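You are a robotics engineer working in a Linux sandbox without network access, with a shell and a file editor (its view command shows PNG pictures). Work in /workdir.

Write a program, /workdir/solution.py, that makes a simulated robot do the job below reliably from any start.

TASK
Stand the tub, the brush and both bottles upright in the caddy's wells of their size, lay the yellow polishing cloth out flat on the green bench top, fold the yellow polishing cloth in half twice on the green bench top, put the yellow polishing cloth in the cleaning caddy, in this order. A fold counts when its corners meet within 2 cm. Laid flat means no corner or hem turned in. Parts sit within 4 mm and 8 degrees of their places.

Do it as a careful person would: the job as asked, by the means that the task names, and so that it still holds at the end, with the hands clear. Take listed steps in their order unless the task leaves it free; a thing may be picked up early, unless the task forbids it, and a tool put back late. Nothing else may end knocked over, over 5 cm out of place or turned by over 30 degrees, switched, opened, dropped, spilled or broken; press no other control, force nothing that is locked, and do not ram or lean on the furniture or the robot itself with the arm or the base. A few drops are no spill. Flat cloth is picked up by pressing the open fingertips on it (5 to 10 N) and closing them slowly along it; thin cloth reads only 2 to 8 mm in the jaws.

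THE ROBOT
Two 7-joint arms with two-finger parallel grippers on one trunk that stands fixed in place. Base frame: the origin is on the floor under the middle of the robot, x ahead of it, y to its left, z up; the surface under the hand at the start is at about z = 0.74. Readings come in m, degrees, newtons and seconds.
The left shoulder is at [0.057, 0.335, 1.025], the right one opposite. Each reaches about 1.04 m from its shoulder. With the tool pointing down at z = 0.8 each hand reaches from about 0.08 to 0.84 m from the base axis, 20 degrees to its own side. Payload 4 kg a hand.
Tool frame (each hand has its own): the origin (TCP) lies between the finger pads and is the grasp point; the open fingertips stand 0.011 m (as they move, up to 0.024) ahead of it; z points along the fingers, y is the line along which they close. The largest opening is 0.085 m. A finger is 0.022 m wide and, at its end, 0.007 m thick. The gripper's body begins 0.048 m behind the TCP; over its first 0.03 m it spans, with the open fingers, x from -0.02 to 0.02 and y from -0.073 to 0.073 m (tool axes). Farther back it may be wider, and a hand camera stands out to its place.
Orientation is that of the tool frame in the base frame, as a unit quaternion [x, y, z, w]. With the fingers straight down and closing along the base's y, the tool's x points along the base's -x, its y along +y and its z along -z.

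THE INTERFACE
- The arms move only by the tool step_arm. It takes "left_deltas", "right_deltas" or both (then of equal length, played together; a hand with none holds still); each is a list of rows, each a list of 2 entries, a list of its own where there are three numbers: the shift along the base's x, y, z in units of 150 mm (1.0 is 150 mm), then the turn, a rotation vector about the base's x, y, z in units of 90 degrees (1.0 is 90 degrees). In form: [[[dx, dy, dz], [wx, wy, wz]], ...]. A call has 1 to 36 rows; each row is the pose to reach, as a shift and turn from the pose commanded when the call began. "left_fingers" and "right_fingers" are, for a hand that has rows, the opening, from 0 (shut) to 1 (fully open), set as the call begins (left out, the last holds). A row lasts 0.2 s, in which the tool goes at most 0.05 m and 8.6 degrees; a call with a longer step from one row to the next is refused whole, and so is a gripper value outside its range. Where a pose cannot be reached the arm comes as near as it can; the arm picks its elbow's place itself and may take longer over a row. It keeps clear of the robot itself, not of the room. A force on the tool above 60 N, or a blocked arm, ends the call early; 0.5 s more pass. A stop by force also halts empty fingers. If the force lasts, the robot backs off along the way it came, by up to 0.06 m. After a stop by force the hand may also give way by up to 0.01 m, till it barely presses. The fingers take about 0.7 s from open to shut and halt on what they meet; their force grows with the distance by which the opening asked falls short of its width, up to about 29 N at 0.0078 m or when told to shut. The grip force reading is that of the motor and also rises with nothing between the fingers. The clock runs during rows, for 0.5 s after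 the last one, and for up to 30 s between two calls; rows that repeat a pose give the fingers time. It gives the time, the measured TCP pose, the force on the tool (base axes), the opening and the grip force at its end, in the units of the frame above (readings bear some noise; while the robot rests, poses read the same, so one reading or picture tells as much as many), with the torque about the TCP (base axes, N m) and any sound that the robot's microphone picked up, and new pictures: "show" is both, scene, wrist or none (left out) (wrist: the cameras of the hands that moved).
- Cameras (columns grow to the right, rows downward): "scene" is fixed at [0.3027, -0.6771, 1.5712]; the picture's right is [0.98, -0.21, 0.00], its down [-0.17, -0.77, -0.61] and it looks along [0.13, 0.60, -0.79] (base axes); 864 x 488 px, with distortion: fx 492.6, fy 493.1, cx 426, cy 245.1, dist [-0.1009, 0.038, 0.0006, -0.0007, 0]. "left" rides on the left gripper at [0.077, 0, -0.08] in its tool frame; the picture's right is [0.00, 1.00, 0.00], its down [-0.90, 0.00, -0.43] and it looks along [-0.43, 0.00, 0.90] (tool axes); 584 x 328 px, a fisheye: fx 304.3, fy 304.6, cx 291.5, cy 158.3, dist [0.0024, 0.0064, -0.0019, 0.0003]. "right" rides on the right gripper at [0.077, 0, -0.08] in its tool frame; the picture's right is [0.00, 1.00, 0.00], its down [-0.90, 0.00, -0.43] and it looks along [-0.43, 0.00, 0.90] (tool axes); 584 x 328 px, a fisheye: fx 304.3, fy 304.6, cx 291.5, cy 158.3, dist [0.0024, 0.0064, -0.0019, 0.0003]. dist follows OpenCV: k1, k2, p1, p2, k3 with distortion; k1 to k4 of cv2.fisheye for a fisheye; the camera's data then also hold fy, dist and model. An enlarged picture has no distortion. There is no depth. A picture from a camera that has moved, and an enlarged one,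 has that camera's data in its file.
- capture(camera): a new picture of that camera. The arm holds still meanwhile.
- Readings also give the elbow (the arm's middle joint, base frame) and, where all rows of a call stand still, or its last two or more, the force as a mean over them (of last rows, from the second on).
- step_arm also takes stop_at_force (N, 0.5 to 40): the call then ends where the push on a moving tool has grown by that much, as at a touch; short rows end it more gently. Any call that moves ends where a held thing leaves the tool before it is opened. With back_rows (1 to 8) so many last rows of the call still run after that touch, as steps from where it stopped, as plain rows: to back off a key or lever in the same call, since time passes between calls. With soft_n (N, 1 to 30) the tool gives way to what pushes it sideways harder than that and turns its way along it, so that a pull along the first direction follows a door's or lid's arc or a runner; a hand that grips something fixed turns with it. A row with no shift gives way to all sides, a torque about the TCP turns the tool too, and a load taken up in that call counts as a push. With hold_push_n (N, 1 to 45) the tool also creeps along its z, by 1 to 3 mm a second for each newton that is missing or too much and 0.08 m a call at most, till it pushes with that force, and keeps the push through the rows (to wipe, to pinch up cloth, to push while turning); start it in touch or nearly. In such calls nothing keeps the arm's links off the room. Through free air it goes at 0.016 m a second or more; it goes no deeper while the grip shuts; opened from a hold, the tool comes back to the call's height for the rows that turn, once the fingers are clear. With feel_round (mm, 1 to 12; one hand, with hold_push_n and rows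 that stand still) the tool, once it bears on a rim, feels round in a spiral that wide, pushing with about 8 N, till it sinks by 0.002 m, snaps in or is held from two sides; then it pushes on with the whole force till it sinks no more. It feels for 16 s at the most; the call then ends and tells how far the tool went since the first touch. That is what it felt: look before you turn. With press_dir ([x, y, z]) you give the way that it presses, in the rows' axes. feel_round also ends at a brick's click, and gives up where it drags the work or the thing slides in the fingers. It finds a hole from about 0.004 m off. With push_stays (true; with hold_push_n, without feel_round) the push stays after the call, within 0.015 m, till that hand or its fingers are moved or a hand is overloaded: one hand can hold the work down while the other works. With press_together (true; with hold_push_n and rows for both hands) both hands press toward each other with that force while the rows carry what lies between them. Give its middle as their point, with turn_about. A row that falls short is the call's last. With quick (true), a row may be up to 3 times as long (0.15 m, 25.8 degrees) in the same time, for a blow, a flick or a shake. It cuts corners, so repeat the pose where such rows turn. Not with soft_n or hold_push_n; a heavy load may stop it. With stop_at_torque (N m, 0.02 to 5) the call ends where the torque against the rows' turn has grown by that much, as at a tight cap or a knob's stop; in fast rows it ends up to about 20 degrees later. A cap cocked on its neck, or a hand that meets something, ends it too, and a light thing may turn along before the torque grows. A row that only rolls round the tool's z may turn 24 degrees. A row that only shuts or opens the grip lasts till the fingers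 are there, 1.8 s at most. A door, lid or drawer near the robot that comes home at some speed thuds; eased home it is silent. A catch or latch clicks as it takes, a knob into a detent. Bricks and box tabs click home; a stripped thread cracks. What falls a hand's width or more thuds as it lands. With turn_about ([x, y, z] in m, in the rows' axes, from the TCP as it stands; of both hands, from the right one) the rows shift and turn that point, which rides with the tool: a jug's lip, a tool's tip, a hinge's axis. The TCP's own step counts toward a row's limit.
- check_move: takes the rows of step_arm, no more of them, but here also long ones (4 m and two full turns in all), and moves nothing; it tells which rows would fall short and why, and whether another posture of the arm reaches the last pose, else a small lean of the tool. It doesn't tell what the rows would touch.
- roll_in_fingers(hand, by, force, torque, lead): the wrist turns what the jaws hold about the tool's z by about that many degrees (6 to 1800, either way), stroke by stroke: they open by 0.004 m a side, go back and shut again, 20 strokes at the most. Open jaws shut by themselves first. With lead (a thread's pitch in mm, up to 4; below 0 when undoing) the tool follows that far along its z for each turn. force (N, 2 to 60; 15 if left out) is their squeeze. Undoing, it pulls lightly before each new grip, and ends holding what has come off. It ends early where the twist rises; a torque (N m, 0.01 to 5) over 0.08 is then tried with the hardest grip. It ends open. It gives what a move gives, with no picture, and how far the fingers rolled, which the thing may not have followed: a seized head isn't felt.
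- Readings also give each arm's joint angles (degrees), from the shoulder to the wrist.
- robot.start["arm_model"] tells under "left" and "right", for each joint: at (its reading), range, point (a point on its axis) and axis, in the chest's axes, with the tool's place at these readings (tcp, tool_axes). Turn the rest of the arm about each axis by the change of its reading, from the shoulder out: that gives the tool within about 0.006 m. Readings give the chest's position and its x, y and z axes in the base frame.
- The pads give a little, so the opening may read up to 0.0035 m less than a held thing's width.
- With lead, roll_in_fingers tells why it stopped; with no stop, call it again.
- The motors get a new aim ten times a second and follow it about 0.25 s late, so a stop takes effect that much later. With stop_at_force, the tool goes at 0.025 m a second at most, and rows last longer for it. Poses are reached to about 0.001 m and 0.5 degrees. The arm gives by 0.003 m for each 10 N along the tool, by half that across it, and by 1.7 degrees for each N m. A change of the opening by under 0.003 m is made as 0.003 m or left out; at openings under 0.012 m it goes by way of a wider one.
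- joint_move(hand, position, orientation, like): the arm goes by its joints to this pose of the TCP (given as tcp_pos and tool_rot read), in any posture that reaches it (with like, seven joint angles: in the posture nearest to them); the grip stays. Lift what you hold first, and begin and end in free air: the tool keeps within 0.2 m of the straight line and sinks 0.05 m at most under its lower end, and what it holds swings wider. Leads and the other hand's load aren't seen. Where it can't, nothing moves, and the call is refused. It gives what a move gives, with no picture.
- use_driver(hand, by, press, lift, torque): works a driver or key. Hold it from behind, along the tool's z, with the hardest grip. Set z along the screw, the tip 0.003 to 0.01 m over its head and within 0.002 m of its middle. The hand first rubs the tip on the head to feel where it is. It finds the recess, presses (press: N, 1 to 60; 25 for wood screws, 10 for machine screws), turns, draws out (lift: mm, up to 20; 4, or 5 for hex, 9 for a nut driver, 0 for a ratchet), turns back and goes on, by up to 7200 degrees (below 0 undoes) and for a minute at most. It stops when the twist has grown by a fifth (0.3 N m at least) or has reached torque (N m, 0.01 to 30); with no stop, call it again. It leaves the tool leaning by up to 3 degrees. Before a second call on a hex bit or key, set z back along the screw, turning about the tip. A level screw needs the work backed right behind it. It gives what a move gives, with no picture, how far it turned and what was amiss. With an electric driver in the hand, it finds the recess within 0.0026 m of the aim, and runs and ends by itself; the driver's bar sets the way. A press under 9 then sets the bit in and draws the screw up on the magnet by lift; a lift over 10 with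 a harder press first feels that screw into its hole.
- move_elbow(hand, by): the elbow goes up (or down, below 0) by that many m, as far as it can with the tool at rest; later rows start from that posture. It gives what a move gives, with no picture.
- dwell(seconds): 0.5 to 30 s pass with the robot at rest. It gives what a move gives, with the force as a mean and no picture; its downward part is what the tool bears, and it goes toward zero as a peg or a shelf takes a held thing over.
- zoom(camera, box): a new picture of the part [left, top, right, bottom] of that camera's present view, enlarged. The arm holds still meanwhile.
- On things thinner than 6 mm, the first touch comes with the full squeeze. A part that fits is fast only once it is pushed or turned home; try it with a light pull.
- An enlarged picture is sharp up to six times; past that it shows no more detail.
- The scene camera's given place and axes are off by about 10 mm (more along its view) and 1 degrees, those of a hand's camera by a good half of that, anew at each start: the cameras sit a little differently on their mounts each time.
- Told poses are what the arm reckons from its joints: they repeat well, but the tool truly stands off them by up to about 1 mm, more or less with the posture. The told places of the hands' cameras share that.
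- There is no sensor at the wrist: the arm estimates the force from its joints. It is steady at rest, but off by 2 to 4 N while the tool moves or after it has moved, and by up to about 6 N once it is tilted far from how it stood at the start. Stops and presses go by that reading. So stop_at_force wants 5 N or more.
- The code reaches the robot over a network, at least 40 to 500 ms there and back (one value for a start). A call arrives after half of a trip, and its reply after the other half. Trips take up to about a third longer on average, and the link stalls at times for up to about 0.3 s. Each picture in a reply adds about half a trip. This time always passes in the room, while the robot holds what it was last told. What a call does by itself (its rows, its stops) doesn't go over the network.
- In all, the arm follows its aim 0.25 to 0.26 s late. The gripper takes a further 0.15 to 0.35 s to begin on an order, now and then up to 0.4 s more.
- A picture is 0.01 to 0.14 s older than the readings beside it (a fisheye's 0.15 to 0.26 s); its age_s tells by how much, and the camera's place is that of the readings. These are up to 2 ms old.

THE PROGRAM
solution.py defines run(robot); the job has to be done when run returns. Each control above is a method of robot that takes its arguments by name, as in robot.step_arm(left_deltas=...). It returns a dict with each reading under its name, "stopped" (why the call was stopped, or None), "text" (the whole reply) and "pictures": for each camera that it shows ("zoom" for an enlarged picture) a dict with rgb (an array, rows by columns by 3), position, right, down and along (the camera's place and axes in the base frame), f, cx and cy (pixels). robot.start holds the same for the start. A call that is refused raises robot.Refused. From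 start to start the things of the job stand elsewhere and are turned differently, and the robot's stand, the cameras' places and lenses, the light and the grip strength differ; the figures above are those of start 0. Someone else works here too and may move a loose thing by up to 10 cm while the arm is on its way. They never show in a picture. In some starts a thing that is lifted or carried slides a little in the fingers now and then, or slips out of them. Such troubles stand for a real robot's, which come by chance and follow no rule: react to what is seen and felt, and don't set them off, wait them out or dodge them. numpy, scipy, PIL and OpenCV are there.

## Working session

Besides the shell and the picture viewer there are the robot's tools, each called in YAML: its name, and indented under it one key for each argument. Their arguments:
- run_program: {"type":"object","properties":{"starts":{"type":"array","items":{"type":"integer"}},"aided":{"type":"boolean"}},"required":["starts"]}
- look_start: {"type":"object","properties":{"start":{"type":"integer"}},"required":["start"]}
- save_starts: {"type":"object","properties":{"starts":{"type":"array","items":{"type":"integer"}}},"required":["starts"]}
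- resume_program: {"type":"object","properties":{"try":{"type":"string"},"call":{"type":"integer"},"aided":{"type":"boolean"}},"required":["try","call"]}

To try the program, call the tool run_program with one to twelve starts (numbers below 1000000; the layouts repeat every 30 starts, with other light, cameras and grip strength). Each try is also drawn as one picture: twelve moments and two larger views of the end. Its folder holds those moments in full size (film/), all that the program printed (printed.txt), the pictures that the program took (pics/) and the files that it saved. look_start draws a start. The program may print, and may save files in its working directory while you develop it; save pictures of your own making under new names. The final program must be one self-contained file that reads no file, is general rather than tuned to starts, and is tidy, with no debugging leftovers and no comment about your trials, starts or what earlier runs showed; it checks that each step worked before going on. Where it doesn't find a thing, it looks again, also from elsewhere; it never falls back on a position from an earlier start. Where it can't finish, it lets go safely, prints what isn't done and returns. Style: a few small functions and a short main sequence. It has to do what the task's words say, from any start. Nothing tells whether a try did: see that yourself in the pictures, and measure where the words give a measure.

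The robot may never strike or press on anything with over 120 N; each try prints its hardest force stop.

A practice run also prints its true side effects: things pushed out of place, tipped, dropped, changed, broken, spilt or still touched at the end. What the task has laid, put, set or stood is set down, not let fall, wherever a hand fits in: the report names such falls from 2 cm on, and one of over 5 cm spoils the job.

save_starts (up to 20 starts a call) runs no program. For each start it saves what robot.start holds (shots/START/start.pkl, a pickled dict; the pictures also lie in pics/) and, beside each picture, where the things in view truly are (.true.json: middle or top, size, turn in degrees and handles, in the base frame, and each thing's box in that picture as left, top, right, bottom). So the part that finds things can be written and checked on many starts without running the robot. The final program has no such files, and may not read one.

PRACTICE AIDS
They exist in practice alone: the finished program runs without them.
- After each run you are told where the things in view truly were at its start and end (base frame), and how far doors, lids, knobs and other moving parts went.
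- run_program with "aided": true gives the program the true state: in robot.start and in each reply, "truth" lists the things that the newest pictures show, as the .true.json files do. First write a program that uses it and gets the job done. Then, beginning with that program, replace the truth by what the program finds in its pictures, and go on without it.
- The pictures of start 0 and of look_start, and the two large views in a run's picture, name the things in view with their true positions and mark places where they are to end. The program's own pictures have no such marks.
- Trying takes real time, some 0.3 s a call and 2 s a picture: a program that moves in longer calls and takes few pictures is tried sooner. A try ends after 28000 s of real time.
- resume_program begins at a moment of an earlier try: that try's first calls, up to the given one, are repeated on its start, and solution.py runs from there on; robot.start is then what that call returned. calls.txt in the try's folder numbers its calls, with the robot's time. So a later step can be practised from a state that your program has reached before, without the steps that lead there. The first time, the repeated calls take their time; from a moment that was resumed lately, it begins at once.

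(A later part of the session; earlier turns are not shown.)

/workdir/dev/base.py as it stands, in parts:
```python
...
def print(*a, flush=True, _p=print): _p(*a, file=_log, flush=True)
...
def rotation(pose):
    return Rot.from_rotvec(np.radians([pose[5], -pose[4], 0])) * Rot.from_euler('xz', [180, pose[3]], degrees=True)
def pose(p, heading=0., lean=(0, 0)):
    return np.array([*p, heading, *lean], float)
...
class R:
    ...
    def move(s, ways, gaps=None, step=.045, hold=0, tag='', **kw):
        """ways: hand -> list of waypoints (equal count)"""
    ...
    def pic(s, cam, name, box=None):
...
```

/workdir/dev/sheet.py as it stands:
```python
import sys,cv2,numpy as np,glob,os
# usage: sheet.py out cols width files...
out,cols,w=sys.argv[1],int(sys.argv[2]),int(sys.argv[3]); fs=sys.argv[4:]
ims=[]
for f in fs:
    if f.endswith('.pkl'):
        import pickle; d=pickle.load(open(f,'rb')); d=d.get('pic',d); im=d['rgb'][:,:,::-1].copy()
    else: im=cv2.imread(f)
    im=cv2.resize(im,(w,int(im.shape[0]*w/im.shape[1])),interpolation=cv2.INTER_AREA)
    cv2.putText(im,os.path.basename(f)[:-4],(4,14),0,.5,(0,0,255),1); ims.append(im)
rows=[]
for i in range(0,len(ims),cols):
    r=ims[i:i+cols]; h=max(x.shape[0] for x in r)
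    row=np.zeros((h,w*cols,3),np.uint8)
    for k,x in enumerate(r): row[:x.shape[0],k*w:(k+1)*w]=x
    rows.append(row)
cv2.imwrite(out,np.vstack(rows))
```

run_program:
  starts: [3,5,6,7,8,9]
  aided: true

```text
start 3: the program ran to its end; ended at 63 s after 22 calls; force stops 0; side effects: none; picture: runs/009_start3/film.png
truly, at the start (base frame, m): cleaning caddy middle [0.553, 0.17, 0.754], turned -91.0 degrees; green swab tub middle [0.357, 0.254, 0.78], turned -90.0 degrees; blue screen spray middle [0.357, 0.124, 0.792], turned -90.0 degrees; red keyboard brush middle [0.357, 0.186, 0.78], turned -90.0 degrees; orange dropper bottle middle [0.358, 0.066, 0.779], turned -90.0 degrees; yellow polishing cloth middle [0.495, -0.237, 0.759], its own corners [[0.562, -0.26, 0.741], [0.572, -0.166, 0.741], [0.405, -0.254, 0.741], [0.491, -0.363, 0.741]], 25% lying open; green bench top top [0.63, -0.255, 0.74], turned -90.0 degrees; cleaning caddy top [0.554, 0.204, 0.744], turned -91.0 degrees; bottle tray middle [0.357, 0.166, 0.744], turned -90.0 degrees
truly, at the end (base frame, m): cleaning caddy middle [0.553, 0.17, 0.754], turned -91.0 degrees; green swab tub middle [0.357, 0.254, 0.78], turned -90.0 degrees; blue screen spray middle [0.357, 0.124, 0.792], turned -90.0 degrees; red keyboard brush middle [0.357, 0.186, 0.78], turned -90.0 degrees; orange dropper bottle middle [0.358, 0.066, 0.779], turned -90.0 degrees; yellow polishing cloth middle [0.69, -0.303, 0.755], its own corners [[0.761, -0.34, 0.741], [0.532, -0.236, 0.749], [0.733, -0.294, 0.741], [0.832, -0.354, 0.741]], 36% lying open; green bench top top [0.63, -0.255, 0.74], turned -90.0 degrees; cleaning caddy top [0.554, 0.204, 0.744], turned -91.0 degrees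; bottle tray middle [0.357, 0.166, 0.744], turned -90.0 degrees

start 5: the program ran to its end; ended at 44 s after 12 calls; force stops 0; side effects: none; picture: runs/009_start5/film.png
truly, at the start (base frame, m): cleaning caddy middle [0.555, 0.17, 0.754], turned -90.0 degrees; green swab tub middle [0.361, 0.256, 0.78], turned -90.0 degrees; blue screen spray middle [0.361, 0.126, 0.792], turned -90.0 degrees; red keyboard brush middle [0.361, 0.188, 0.78], turned -90.0 degrees; orange dropper bottle middle [0.36, 0.068, 0.779], turned -90.0 degrees; yellow polishing cloth middle [0.495, -0.237, 0.759], its own corners [[0.562, -0.26, 0.741], [0.572, -0.166, 0.741], [0.405, -0.254, 0.741], [0.491, -0.363, 0.741]], 25% lying open; green bench top top [0.63, -0.255, 0.74], turned -90.0 degrees; cleaning caddy top [0.555, 0.204, 0.744], turned -90.0 degrees; bottle tray middle [0.361, 0.168, 0.744], turned -90.0 degrees
truly, at the end (base frame, m): cleaning caddy middle [0.555, 0.17, 0.754], turned -90.0 degrees; green swab tub middle [0.361, 0.256, 0.78], turned -90.0 degrees; blue screen spray middle [0.361, 0.126, 0.792], turned -90.0 degrees; red keyboard brush middle [0.361, 0.188, 0.78], turned -90.0 degrees; orange dropper bottle middle [0.36, 0.068, 0.779], turned -90.0 degrees; yellow polishing cloth middle [0.433, -0.177, 0.746], its own corners [[0.584, -0.091, 0.741], [0.354, -0.024, 0.741], [0.373, -0.306, 0.741], [0.558, -0.34, 0.742]], 72% lying open; green bench top top [0.63, -0.255, 0.74], turned -90.0 degrees; cleaning caddy top [0.555, 0.204, 0.744], turned -90.0 degrees; bottle tray middle [0.361, 0.168, 0.744], turned -90.0 degrees

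start 6: the program ran to its end; ended at 141 s after 55 calls; force stops 0; side effects: none; picture: runs/009_start6/film.png
truly, at the start (base frame, m): cleaning caddy middle [0.549, 0.18, 0.754], turned -90.0 degrees; green swab tub middle [0.351, 0.28, 0.78], turned -88.0 degrees; blue screen spray middle [0.355, 0.15, 0.792], turned -88.0 degrees; red keyboard brush middle [0.353, 0.212, 0.78], turned -88.0 degrees; orange dropper bottle middle [0.357, 0.092, 0.779], turned -88.0 degrees; yellow polishing cloth middle [0.495, -0.237, 0.759], its own corners [[0.562, -0.26, 0.741], [0.572, -0.166, 0.741], [0.405, -0.254, 0.741], [0.491, -0.363, 0.741]], 25% lying open; green bench top top [0.63, -0.255, 0.74], turned -90.0 degrees; cleaning caddy top [0.549, 0.214, 0.744], turned -90.0 degrees; bottle tray middle [0.354, 0.192, 0.744], turned -88.0 degrees
truly, at the end (base frame, m): cleaning caddy middle [0.549, 0.18, 0.754], turned -90.0 degrees; green swab tub middle [0.351, 0.28, 0.78], turned -88.0 degrees; blue screen spray middle [0.355, 0.15, 0.792], turned -88.0 degrees; red keyboard brush middle [0.353, 0.212, 0.78], turned -88.0 degrees; orange dropper bottle middle [0.357, 0.092, 0.779], turned -88.0 degrees; yellow polishing cloth middle [0.565, 0.225, 0.762], its own corners [[0.58, 0.13, 0.746], [0.597, 0.248, 0.745], [0.622, 0.222, 0.745], [0.464, 0.123, 0.752]], 28% lying open; green bench top top [0.63, -0.255, 0.74], turned -90.0 degrees; cleaning caddy top [0.549, 0.214, 0.744], turned -90.0 degrees; bottle tray middle [0.354, 0.192, 0.744], turned -88.0 degrees

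start 7: the program ran to its end; ended at 74 s after 22 calls; force stops 0; side effects: none; picture: runs/009_start7/film.png
truly, at the start (base frame, m): cleaning caddy middle [0.44, 0.168, 0.754], turned -88.0 degrees; green swab tub middle [0.268, 0.258, 0.78], turned -90.0 degrees; blue screen spray middle [0.268, 0.128, 0.792], turned -90.0 degrees; red keyboard brush middle [0.268, 0.19, 0.78], turned -90.0 degrees; orange dropper bottle middle [0.268, 0.07, 0.779], turned -90.0 degrees; yellow polishing cloth middle [0.395, -0.237, 0.759], its own corners [[0.462, -0.26, 0.741], [0.472, -0.166, 0.741], [0.305, -0.254, 0.741], [0.391, -0.363, 0.741]], 25% lying open; green bench top top [0.53, -0.255, 0.74], turned -90.0 degrees; cleaning caddy top [0.439, 0.202, 0.744], turned -88.0 degrees; bottle tray middle [0.268, 0.17, 0.744], turned -90.0 degrees
truly, at the end (base frame, m): cleaning caddy middle [0.44, 0.168, 0.754], turned -88.0 degrees; green swab tub middle [0.268, 0.258, 0.78], turned -90.0 degrees; blue screen spray middle [0.268, 0.128, 0.792], turned -90.0 degrees; red keyboard brush middle [0.268, 0.19, 0.78], turned -90.0 degrees; orange dropper bottle middle [0.268, 0.07, 0.779], turned -90.0 degrees; yellow polishing cloth middle [0.447, -0.197, 0.742], its own corners [[0.352, -0.029, 0.742], [0.608, -0.051, 0.741], [0.583, -0.361, 0.741], [0.366, -0.332, 0.743]], 87% lying open; green bench top top [0.53, -0.255, 0.74], turned -90.0 degrees; cleaning caddy top [0.439, 0.202, 0.744], turned -88.0 degrees; bottle tray middle [0.268, 0.17, 0.744], turned -90.0 degrees

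start 8: the program ran to its end; ended at 133 s after 55 calls; force stops 0; side effects: none; picture: runs/009_start8/film.png
truly, at the start (base frame, m): cleaning caddy middle [0.6, 0.162, 0.754], turned -90.0 degrees; green swab tub middle [0.403, 0.246, 0.78], turned -90.0 degrees; blue screen spray middle [0.404, 0.116, 0.792], turned -90.0 degrees; red keyboard brush middle [0.404, 0.178, 0.78], turned -90.0 degrees; orange dropper bottle middle [0.405, 0.058, 0.779], turned -90.0 degrees; yellow polishing cloth middle [0.545, -0.237, 0.759], its own corners [[0.612, -0.26, 0.741], [0.622, -0.166, 0.741], [0.455, -0.254, 0.741], [0.541, -0.363, 0.741]], 25% lying open; green bench top top [0.68, -0.255, 0.74], turned -90.0 degrees; cleaning caddy top [0.6, 0.196, 0.744], turned -90.0 degrees; bottle tray middle [0.404, 0.158, 0.744], turned -90.0 degrees
truly, at the end (base frame, m): cleaning caddy middle [0.6, 0.162, 0.754], turned -90.0 degrees; green swab tub middle [0.403, 0.246, 0.78], turned -90.0 degrees; blue screen spray middle [0.404, 0.116, 0.792], turned -90.0 degrees; red keyboard brush middle [0.404, 0.178, 0.78], turned -90.0 degrees; orange dropper bottle middle [0.405, 0.058, 0.779], turned -90.0 degrees; yellow polishing cloth middle [0.584, 0.201, 0.756], its own corners [[0.669, 0.114, 0.745], [0.662, 0.153, 0.745], [0.651, 0.119, 0.745], [0.624, 0.153, 0.745]], 25% lying open; green bench top top [0.68, -0.255, 0.74], turned -90.0 degrees; cleaning caddy top [0.6, 0.196, 0.744], turned -90.0 degrees; bottle tray middle [0.404, 0.158, 0.744], turned -90.0 degrees

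start 9: the program ran to its end; ended at 70 s after 22 calls; force stops 0; side effects: none; picture: runs/009_start9/film.png
truly, at the start (base frame, m): cleaning caddy middle [0.502, 0.157, 0.754], turned -88.0 degrees; green swab tub middle [0.311, 0.287, 0.78], turned -88.0 degrees; blue screen spray middle [0.315, 0.157, 0.792], turned -88.0 degrees; red keyboard brush middle [0.313, 0.219, 0.78], turned -88.0 degrees; orange dropper bottle middle [0.317, 0.099, 0.779], turned -88.0 degrees; yellow polishing cloth middle [0.445, -0.237, 0.759], its own corners [[0.512, -0.26, 0.741], [0.522, -0.166, 0.741], [0.355, -0.254, 0.741], [0.441, -0.363, 0.741]], 25% lying open; green bench top top [0.58, -0.255, 0.74], turned -90.0 degrees; cleaning caddy top [0.501, 0.191, 0.744], turned -88.0 degrees; bottle tray middle [0.314, 0.199, 0.744], turned -88.0 degrees
truly, at the end (base frame, m): cleaning caddy middle [0.502, 0.157, 0.754], turned -88.0 degrees; green swab tub middle [0.311, 0.287, 0.78], turned -88.0 degrees; blue screen spray middle [0.315, 0.157, 0.792], turned -88.0 degrees; red keyboard brush middle [0.313, 0.219, 0.78], turned -88.0 degrees; orange dropper bottle middle [0.317, 0.099, 0.779], turned -88.0 degrees; yellow polishing cloth middle [0.517, -0.35, 0.749], its own corners [[0.599, -0.403, 0.748], [0.519, -0.337, 0.742], [0.594, -0.382, 0.741], [0.355, -0.365, 0.751]], 39% lying open; green bench top top [0.58, -0.255, 0.74], turned -90.0 degrees; cleaning caddy top [0.501, 0.191, 0.744], turned -88.0 degrees; bottle tray middle [0.314, 0.199, 0.744], turned -88.0 degrees
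```

```bash
cd /workdir/runs/; for s in 3 6 7 8 9; do echo == $s; grep -E "RESULT|SHORT" 009_start$s/log.txt | cut -c1-250;  grep -A2 -E "\] (shut|stretch)" 009_start$s/log.txt | grep -oE "^\[.{0,35}|F\[.*gf [0-9.]*" | paste - - - | cut -c1-170; done; python3 ../dev/sheet.py /workdir/pics/v.png 4 480 009_start6/{pass1,flat,f1a,f1b,fold1,f2b,fold2,end}.pkl 009_start8/{pass1,flat,f1a,f1b,fold1,f2b,fold2,end}.pkl 009_start7/{pass1,flat}.pkl 009_start3/{pass1,flat}.pkl
```

```text
== 3
RESULT pass1 0.68
RESULT pass2 {'name': 'yellow polishing cloth', 'centre': [0.69, -0.303, 0.755], 'corners': [[0.56, -0.323, 0.743], [0.832, -0.354, 0.741], [0.793, -0.286, 0.752], [0.532, -0.236, 0.749]], 'top_z': 0.792, 'own_corners': [[0.761, -0.34, 0.741], [0.532
[  48.1s t=24.1] shut stop=None 	F[-3.0, -0.6, 8.1] gap 0.0067 gf 18.7	F[0.0, -0.8, 7.6] gap 0.0024 gf 26.8
[  75.1s t=29.3] stretch stop=stoppe	F[-0.8, -0.4, 2.4] gap 0.0032 gf 10.3	F[-0.6, 1.1, 1.3] gap 0.0024 gf 26.9
[ 130.8s t=49.4] shut stop=None 	F[-1.3, 0.2, 6.8] gap 0.0 gf 19.7	F[-2.0, -0.8, 8.1] gap 0.0008 gf 26.7
[ 147.9s t=53.6] stretch stop=None 	F[0.0, -1.0, -0.4] gap 0.0 gf 19.9	F[0.4, 0.7, 1.1] gap 0.0008 gf 26.9
== 6
RESULT pass1 0.85
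RESULT pass2 {'name': 'yellow polishing cloth', 'centre': [0.465, -0.171, 0.742], 'corners': [[0.324, -0.011, 0.742], [0.319, -0.326, 0.756], [0.619, -0.327, 0.741], [0.611, -0.026, 0.762]], 'top_z': 0.762, 'own_corners': [[0.325, -0.011, 0.757], [0.
RESULT fold1 (0.032, -0.002, 0.778, 0.08) [ 0.007 -0.005] [0.    0.008]
SHORT left [0.42 0.3  1.02 0.   0.   0.  ]
RESULT fold2 [ 0.0058  0.044   0.0158  0.04    0.0038  0.049  -0.0252 -0.133 ]
RESULT end [ 0.0142 -0.0507  0.0312  0.0673  0.0563  0.0413 -0.1017 -0.0577] {'name': 'yellow polishing cloth', 'centre': [0.565, 0.225, 0.762], 'corners': [[0.452, 0.149, 0.761], [0.58, 0.13, 0.746], [0.668, 0.27, 0.763], [0.581, 0.316, 0.755]], 'to
[  53.3s t=28.3] shut stop=None 	F[-2.1, 0.4, 7.1] gap 0.0032 gf 8.0	F[0.3, 1.4, 7.5] gap 0.0122 gf 19.6
[  78.0s t=33.9] stretch stop=stoppe	F[-1.0, -2.0, -3.1] gap 0.0032 gf 7.5	F[0.6, 4.7, 2.2] gap 0.0115 gf 20.1
[ 132.1s t=53.0] shut stop=None 	F[-2.1, 1.7, 7.0] gap 0.0026 gf 19.7	F[1.2, 0.2, 7.2] gap 0.0026 gf 19.6
[ 151.5s t=57.6] stretch stop=stoppe	F[-1.3, -2.8, -2.0] gap 0.0026 gf 20.4	F[0.6, 4.3, 0.1] gap 0.0026 gf 20.2
[ 222.4s t=81.0] shut stop=None 	F[1.2, 0.4, 7.0] gap 0.0067 gf 3.6	F[2.3, 1.5, 6.2] gap 0.0026 gf 19.9
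[ 297.6s t=103.1] shut stop=None 	F[0.8, 2.0, 7.2] gap 0.0035 gf 2.7	[ 353.8s t=119.7] shut stop=None 
F[2.2, 0.4, 5.9] gap 0.0045 gf 17.6		
== 7
RESULT pass1 0.8
RESULT pass2 {'name': 'yellow polishing cloth', 'centre': [0.447, -0.197, 0.742], 'corners': [[0.327, -0.341, 0.752], [0.583, -0.361, 0.741], [0.608, -0.051, 0.741], [0.327, -0.03, 0.741]], 'top_z': 0.755, 'own_corners': [[0.352, -0.029, 0.742], [0.6
[  43.1s t=25.5] shut stop=None 	F[-0.6, 0.1, 8.3] gap 0.0065 gf 20.7	F[0.6, 5.1, 7.7] gap 0.0079 gf 33.1
[  70.1s t=30.7] stretch stop=stoppe	F[0.4, -1.3, -0.2] gap 0.0029 gf 9.2	F[-0.4, 1.7, 0.4] gap 0.0024 gf 32.3
[ 147.2s t=56.4] shut stop=None 	F[0.4, -0.8, 8.0] gap 0.0024 gf 14.7	F[0.6, 3.7, 8.3] gap 0.0019 gf 32.7
[ 166.6s t=60.6] stretch stop=stoppe	F[0.0, -3.2, -0.4] gap 0.0024 gf 14.7	F[-1.5, 4.3, -0.9] gap 0.0019 gf 33.3
== 8
RESULT pass1 0.86
RESULT pass2 {'name': 'yellow polishing cloth', 'centre': [0.516, -0.188, 0.742], 'corners': [[0.369, -0.028, 0.756], [0.372, -0.344, 0.741], [0.671, -0.344, 0.741], [0.669, -0.034, 0.744]], 'top_z': 0.757, 'own_corners': [[0.369, -0.028, 0.756], [0.
RESULT fold1 (0.04, -0.006, 0.778, 0.06) [-0.004 -0.003] [-0.002  0.003]
RESULT fold2 [ 0.0037 -0.011   0.0007 -0.011  -0.0093  0.013   0.0047  0.009 ]
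RESULT end [ 0.0175 -0.0208  0.0105  0.0182 -0.0005 -0.0158 -0.0275  0.0182] {'name': 'yellow polishing cloth', 'centre': [0.584, 0.201, 0.756], 'corners': [[0.501, 0.145, 0.76], [0.669, 0.114, 0.745], [0.658, 0.266, 0.745], [0.536, 0.273, 0.783]], '
[  38.5s t=23.3] shut stop=None 	F[-2.6, 3.3, 6.4] gap 0.0024 gf 39.1	F[-0.4, -0.8, 7.6] gap 0.0104 gf 38.5
[  62.3s t=28.9] stretch stop=stoppe	F[-2.1, -0.5, 0.0] gap 0.0024 gf 38.6	F[0.8, 4.0, 0.7] gap 0.01 gf 38.9
[ 117.4s t=49.6] shut stop=None 	F[-2.0, 2.6, 6.1] gap 0.0024 gf 39.1	F[-0.7, 1.1, 7.1] gap 0.0024 gf 38.8
[ 135.4s t=54.0] stretch stop=stoppe	F[0.2, 0.3, 0.9] gap 0.0024 gf 38.9	F[-0.4, 2.3, -0.2] gap 0.0024 gf 38.4
[ 188.7s t=74.5] shut stop=None 	F[-2.5, -0.8, 8.8] gap 0.0016 gf 39.3	F[-2.0, 2.0, 10.3] gap 0.0024 gf 39.1
[ 243.9s t=92.7] shut stop=None 	F[-1.4, 2.6, 7.8] gap 0.0052 gf 38.9	[ 313.9s t=112.9] shut stop=None 
F[3.2, 1.0, 6.8] gap 0.004 gf 14.8		
== 9
RESULT pass1 0.8
RESULT pass2 {'name': 'yellow polishing cloth', 'centre': [0.517, -0.35, 0.749], 'corners': [[0.325, -0.361, 0.751], [0.591, -0.465, 0.755], [0.625, -0.29, 0.779], [0.352, -0.325, 0.762]], 'top_z': 0.785, 'own_corners': [[0.599, -0.403, 0.748], [0.51
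[  47.3s t=26.1] shut stop=None 	F[-0.8, -0.5, 8.6] gap 0.0063 gf 22.2	F[-0.5, -0.7, 7.7] gap 0.0022 gf 8.4
[  73.7s t=31.5] stretch stop=stoppe	F[-0.2, -4.3, 0.3] gap 0.003 gf 35.0	F[-1.1, 2.2, -0.5] gap 0.0022 gf 8.3
[ 138.9s t=54.7] shut stop=None 	F[-1.8, -0.2, 7.8] gap 0.0 gf 28.4	F[-0.2, 1.1, 6.2] gap 0.0022 gf 15.7
[ 151.6s t=57.6] stretch stop=None 	F[1.1, -2.5, 0.6] gap 0.0 gf 27.5	F[-0.7, 1.0, -0.8] gap 0.0022 gf 15.6
```

View /workdir/pics/v.png

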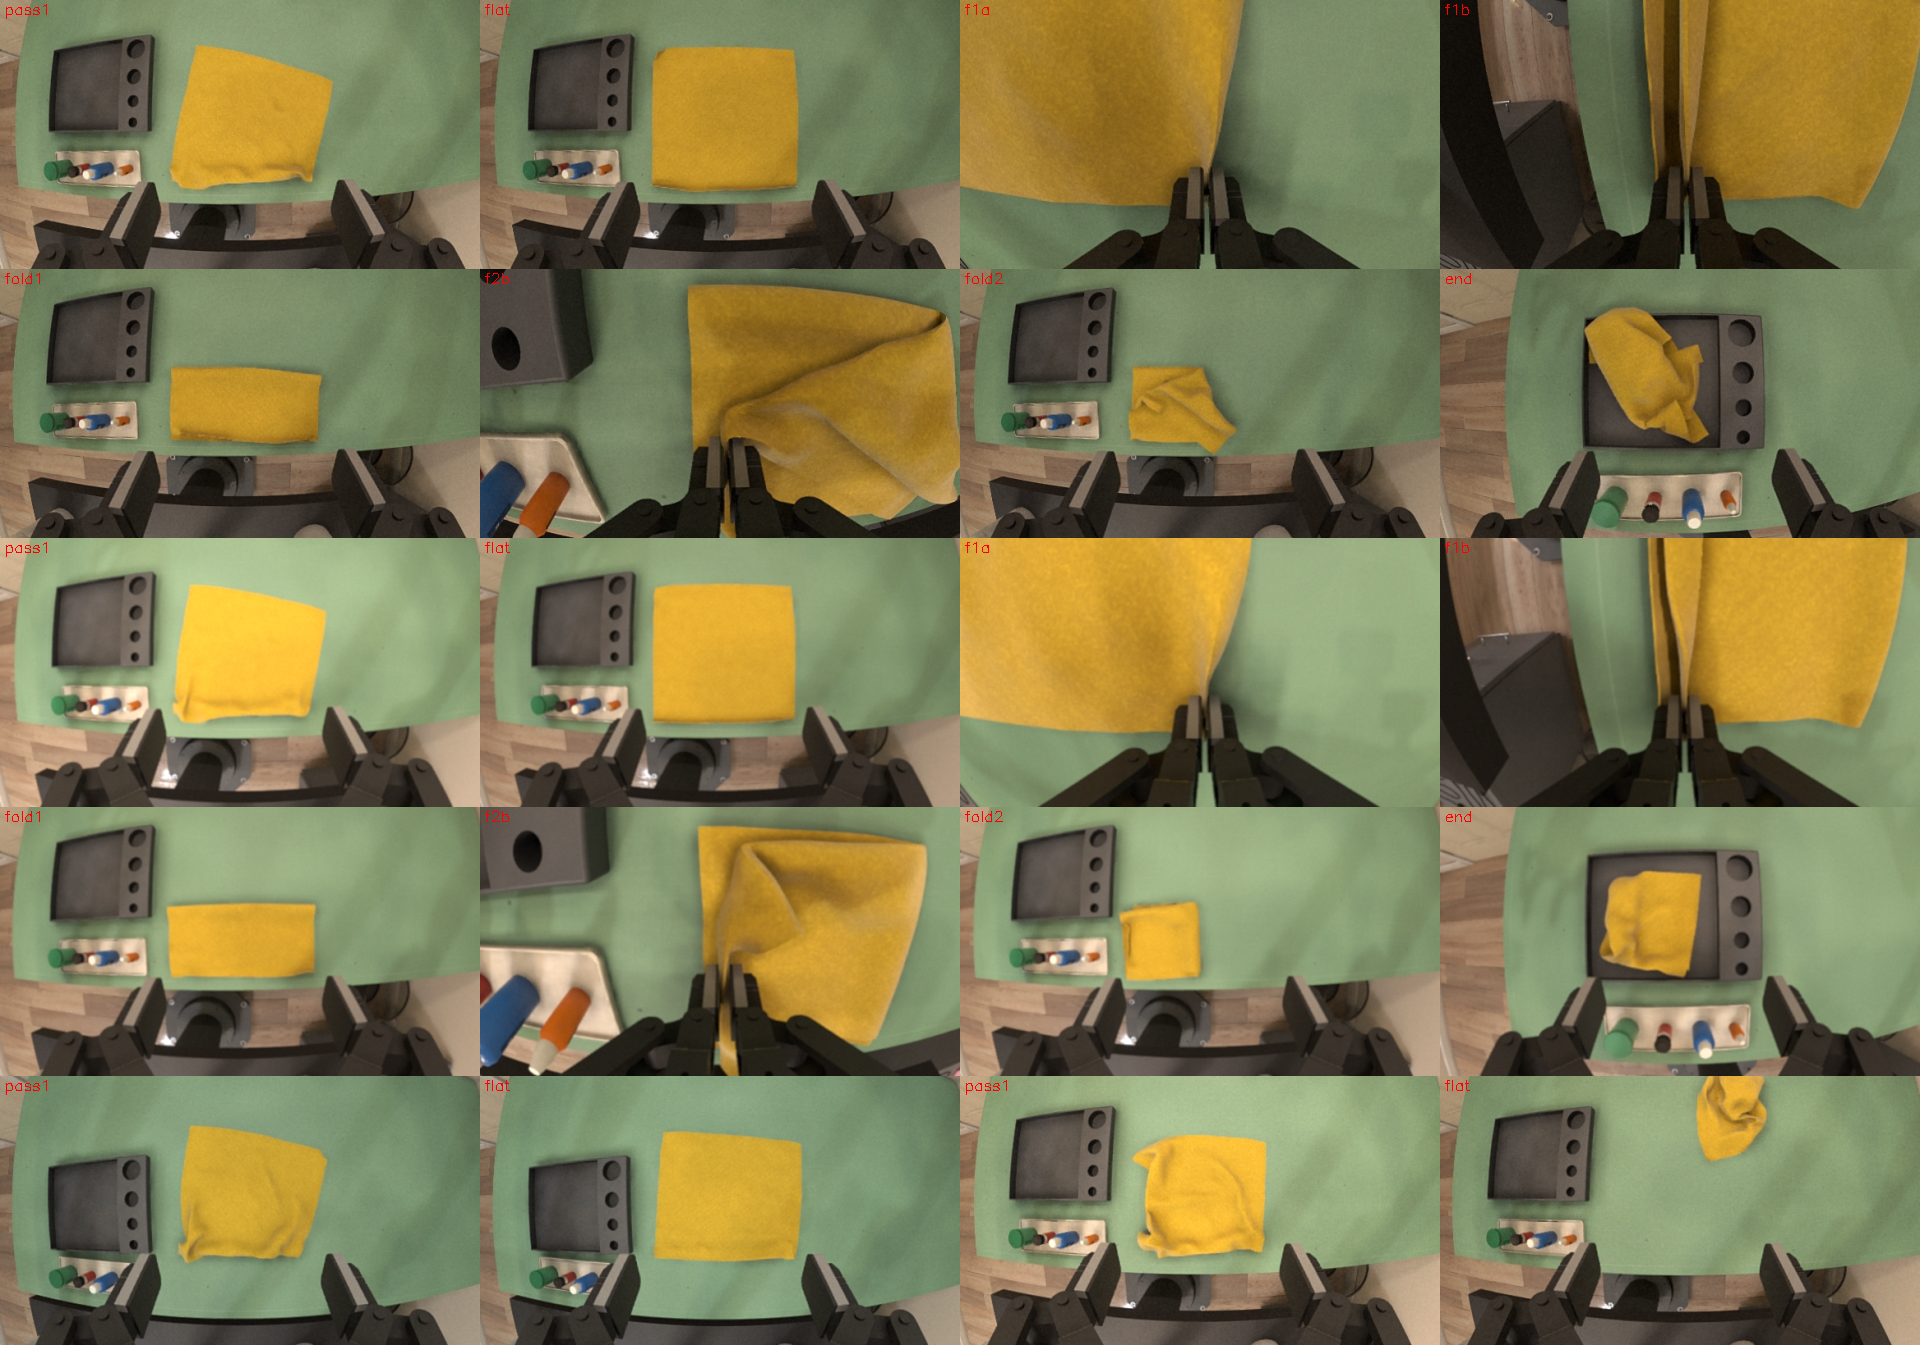

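```bash
cd /workdir
grep -o "'top_z.*" runs/009_start{6,8}/log.txt | grep own_c | head -3 | cut -c1-260; grep -n "capture" runs/009_start8/calls.txt | head -3
cat > dev/e7.py <<'EOF'
def run(robot):
    r = R(robot)
    r.pic('right', 'a'); robot.dwell(seconds=10); r.pic('right', 'b')
    r.move({'right': pose([.40, -.36, .80], 90, (0, 30))}); r.pic('right', 'hem')
    r.move({'right': pose([.45, -.25, .95], 90), 'left': pose([.45, .10, .95], 90)}, gaps={'left': .0, 'right': .035})
    def probe(tag):
        for lean in (0, 8, 16):
            out = []
            for d in np.arange(.20, .06, -.005):
                ys = {'left': -.1 + d / 2, 'right': -.1 - d / 2}; args = {}
                for h, sg in (('left', -1), ('right', 1)):
                    q0 = r.cmd[h]; q = pose([.45, ys[h], .95], q0[3], (0, sg * lean))
                    args[h + '_deltas'] = [[((q[:3] - q0[:3]) / .15).tolist(), ((rotation(q) * rotation(q0).inv()).as_rotvec() / (np.pi / 2)).tolist()]]
                t = robot.check_move(**args)['text']
                if 'every row is in reach' not in t: print(tag, lean, 'blocked at', round(d, 3), t); break
    for a, b in ((90, -90), (90, 90), (-90, -90)):
        r.move({'right': pose([.45, -.25, .95], b), 'left': pose([.45, .10, .95], a)})
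        probe((a, b))
    # side views of the right hand
    r.move({'right': pose([.45, -.25, .90], 0), 'left': pose([.45, .10, .93], -90, (0, -60))})
    r.pic('left', 'side1', [142, 0, 442, 328])
    r.move({'right': pose([.45, -.25, .90], 90)})
    r.pic('left', 'side2', [142, 0, 442, 328])
EOF
cat dev/base.py dev/e7.py > solution.py
```

```text
runs/009_start6/log.txt:'top_z': 0.762, 'own_corners': [[0.325, -0.011, 0.757], [0.611, -0.026, 0.762], [0.619, -0.327, 0.741], [0.319, -0.326, 0.756]], 'lies_open': 0.97}
runs/009_start6/log.txt:'top_z': 0.795, 'own_corners': [[0.58, 0.13, 0.746], [0.597, 0.248, 0.745], [0.622, 0.222, 0.745], [0.464, 0.123, 0.752]], 'lies_open': 0.28}
runs/009_start8/log.txt:'top_z': 0.757, 'own_corners': [[0.369, -0.028, 0.756], [0.669, -0.034, 0.744], [0.671, -0.344, 0.741], [0.372, -0.343, 0.756]], 'lies_open': 0.98}
12:12 41.3 s capture
22:22 67.2 s capture
26:26 74.7 s capture
```

resume_program:
  try: "009_start8"
  call: 21
  aided: true

```text
start 8: the program ran to its end; ended at 149 s after 260 calls; force stops 0; side effects: none; picture: runs/010_start8/film.png
truly, at the start (base frame, m): cleaning caddy middle [0.6, 0.162, 0.754], turned -90.0 degrees; green swab tub middle [0.403, 0.246, 0.78], turned -90.0 degrees; blue screen spray middle [0.404, 0.116, 0.792], turned -90.0 degrees; red keyboard brush middle [0.404, 0.178, 0.78], turned -90.0 degrees; orange dropper bottle middle [0.405, 0.058, 0.779], turned -90.0 degrees; yellow polishing cloth middle [0.545, -0.237, 0.759], its own corners [[0.612, -0.26, 0.741], [0.622, -0.166, 0.741], [0.455, -0.254, 0.741], [0.541, -0.363, 0.741]], 25% lying open; green bench top top [0.68, -0.255, 0.74], turned -90.0 degrees; cleaning caddy top [0.6, 0.196, 0.744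], turned -90.0 degrees; bottle tray middle [0.404, 0.158, 0.744], turned -90.0 degrees
truly, at the end (base frame, m): cleaning caddy middle [0.6, 0.162, 0.754], turned -90.0 degrees; green swab tub middle [0.403, 0.246, 0.78], turned -90.0 degrees; blue screen spray middle [0.404, 0.116, 0.792], turned -90.0 degrees; red keyboard brush middle [0.404, 0.178, 0.78], turned -90.0 degrees; orange dropper bottle middle [0.405, 0.058, 0.779], turned -90.0 degrees; yellow polishing cloth middle [0.516, -0.188, 0.742], its own corners [[0.369, -0.028, 0.756], [0.669, -0.034, 0.744], [0.671, -0.344, 0.741], [0.372, -0.343, 0.756]], 98% lying open; green bench top top [0.68, -0.255, 0.74], turned -90.0 degrees; cleaning caddy top [0.6, 0.196, 0.744], turned -90.0 degrees; bottle tray middle [0.404, 0.158, 0.744], turned -90.0 degrees
```

```bash
cd /workdir; ls; ls dev runs; cat runs/010_start8/log.txt; ls runs/010_start8
```

```text
dev
layouts.txt
pics
runs
shots
solution.py
start0
dev:
base.py
e1.py
e2.py
e3.py
e4.py
e5.py
e6.py
e7.py
sheet.py

runs:
003_start0
004_start0
005_start3
005_start5
005_start6
006_start3
006_start5
006_start6
006_start7
006_start8
006_start9
007_start3
008_start3
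008_start5
008_start6
008_start7
008_start8
008_start9
009_start3
009_start5
009_start6
009_start7
009_start8
009_start9
010_start8
pic a ([[0.369, -0.028, 0.756], [0.669, -0.034, 0.744], [0.671, -0.344, 0.741], [0.372, -0.343, 0.756]], {'centre': [0.516, -0.188, 0.742], 'top_z': 0.757, 'lies_open': 0.98})
pic b ([[0.369, -0.028, 0.756], [0.669, -0.034, 0.744], [0.671, -0.344, 0.741], [0.372, -0.343, 0.756]], {'centre': [0.516, -0.188, 0.742], 'top_z': 0.757, 'lies_open': 0.98})
[  18.9s t=82.0]  stop=None 
      r: [0.4003, -0.3606, 0.8005] cmd [ 0.4  -0.36  0.8  90.    0.   30.  ] F[-0.1, 0.7, 2.0] gap 0.0853 gf 0.1 q [-54, 45, -36, 117, -5, 37, 118]
pic hem ([[0.369, -0.028, 0.756], [0.669, -0.034, 0.744], [0.671, -0.344, 0.741], [0.372, -0.343, 0.756]], {'centre': [0.516, -0.188, 0.742], 'top_z': 0.757, 'lies_open': 0.98})
[  24.6s t=86.2]  stop=None 
      r: [0.4499, -0.2499, 0.951] cmd [ 0.45 -0.25  0.95 90.    0.    0.  ] F[0.1, 1.4, -1.1] gap 0.0352 gf 0.1 q [-8, 20, -26, 103, 10, 59, 68] 
      l: [0.4494, 0.0996, 0.9504] cmd [ 0.45  0.1   0.95 90.    0.    0.  ] F[-1.7, 0.9, 1.2] gap 0.0 gf 31.4 q [38, 25, 12, 93, -6, 63, -115]
[  36.8s t=92.1]  stop=None 
      r: [0.4501, -0.2499, 0.9506] cmd [  0.45  -0.25   0.95 -90.     0.     0.  ] F[-1.9, 2.0, 1.1] gap 0.0352 gf 0.1 q [20, 18, 12, 104, -4, 58, -97] 
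      l: [0.4494, 0.0997, 0.9502] cmd [ 0.45  0.1   0.95 90.    0.    0.  ] F[-1.3, 0.6, 1.1] gap 0.0 gf 30.7 q [38, 25, 12, 93, -6, 63, -115]
(90, -90) 0 blocked at 0.085 left hand would fall short: row 1 (row 1: the arm would meet the other arm; short by 0.012 m and 0.0 degrees; another posture of the arm reaches the last pose)
[  77.4s t=110.5]  stop=None 
      r: [0.4502, -0.2502, 0.9508] cmd [ 0.45 -0.25  0.95 90.    0.    0.  ] F[2.0, 0.8, 3.2] gap 0.0352 gf 0.0 q [-7, 20, -25, 103, 10, 59, 69] 
      l: [0.4494, 0.0996, 0.9502] cmd [ 0.45  0.1   0.95 90.    0.    0.  ] F[-1.6, 0.8, 1.1] gap 0.0 gf 31.6 q [38, 25, 12, 93, -6, 63, -115]
(90, 90) 0 blocked at 0.085 left hand would fall short: row 1 (row 1: the arm would meet the other arm; short by 0.015 m and 0.0 degrees; another posture of the arm reaches the last pose)
[ 120.5s t=129.2]  stop=None 
      r: [0.4495, -0.2497, 0.9508] cmd [  0.45  -0.25   0.95 -90.     0.     0.  ] F[1.5, -0.4, 2.3] gap 0.0352 gf 0.1 q [21, 18, 13, 104, -5, 59, -97] 
      l: [0.4498, 0.1001, 0.9506] cmd [  0.45   0.1    0.95 -90.     0.     0.  ] F[0.0, 1.8, 1.3] gap 0.0 gf 31.7 q [11, 28, -30, 93, 15, 63, 46]
(-90, -90) 0 blocked at 0.08 left hand would fall short: row 1 (row 1: the arm would meet the other arm; short by 0.013 m and 0.0 degrees; another posture of the arm reaches the last pose)
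right hand would fall short: row 1 (row 1: the arm would meet the other arm; short by 0.009 m and 0.0 degrees; another posture of the arm reaches the last pose)
[ 152.4s t=145.1]  stop=None 
      r: [0.4504, -0.2502, 0.8999] cmd [ 0.45 -0.25  0.9   0.    0.    0.  ] F[2.0, 2.0, 2.6] gap 0.0352 gf 0.0 q [6, 23, -7, 108, 3, 50, -15] 
      l: [0.4497, 0.1002, 0.931] cmd [  0.45   0.1    0.93 -90.     0.   -60.  ] F[-3.7, -0.2, 0.7] gap 0.0 gf 31.0 q [-46, 58, -66, 116, -18, 29, 104]
pic side1 ([[0.369, -0.028, 0.756], [0.669, -0.034, 0.744], [0.671, -0.344, 0.741], [0.372, -0.343, 0.756]], {'centre': [0.516, -0.188, 0.742], 'top_z': 0.757, 'lies_open': 0.98})
[ 158.1s t=148.6]  stop=None 
      r: [0.4508, -0.2504, 0.9004] cmd [ 0.45 -0.25  0.9  90.    0.    0.  ] F[1.6, 2.0, 3.3] gap 0.0352 gf 0.1 q [-11, 26, -31, 108, 17, 51, 62]
pic side2 ([[0.369, -0.028, 0.756], [0.669, -0.034, 0.744], [0.671, -0.344, 0.741], [0.372, -0.343, 0.756]], {'centre': [0.516, -0.188, 0.742], 'top_z': 0.757, 'lies_open': 0.98})
a.pkl
b.pkl
calls.txt
film
film.png
hem.pkl
log.txt
pics
printed.txt
side1.pkl
side2.pkl
solution.py
```

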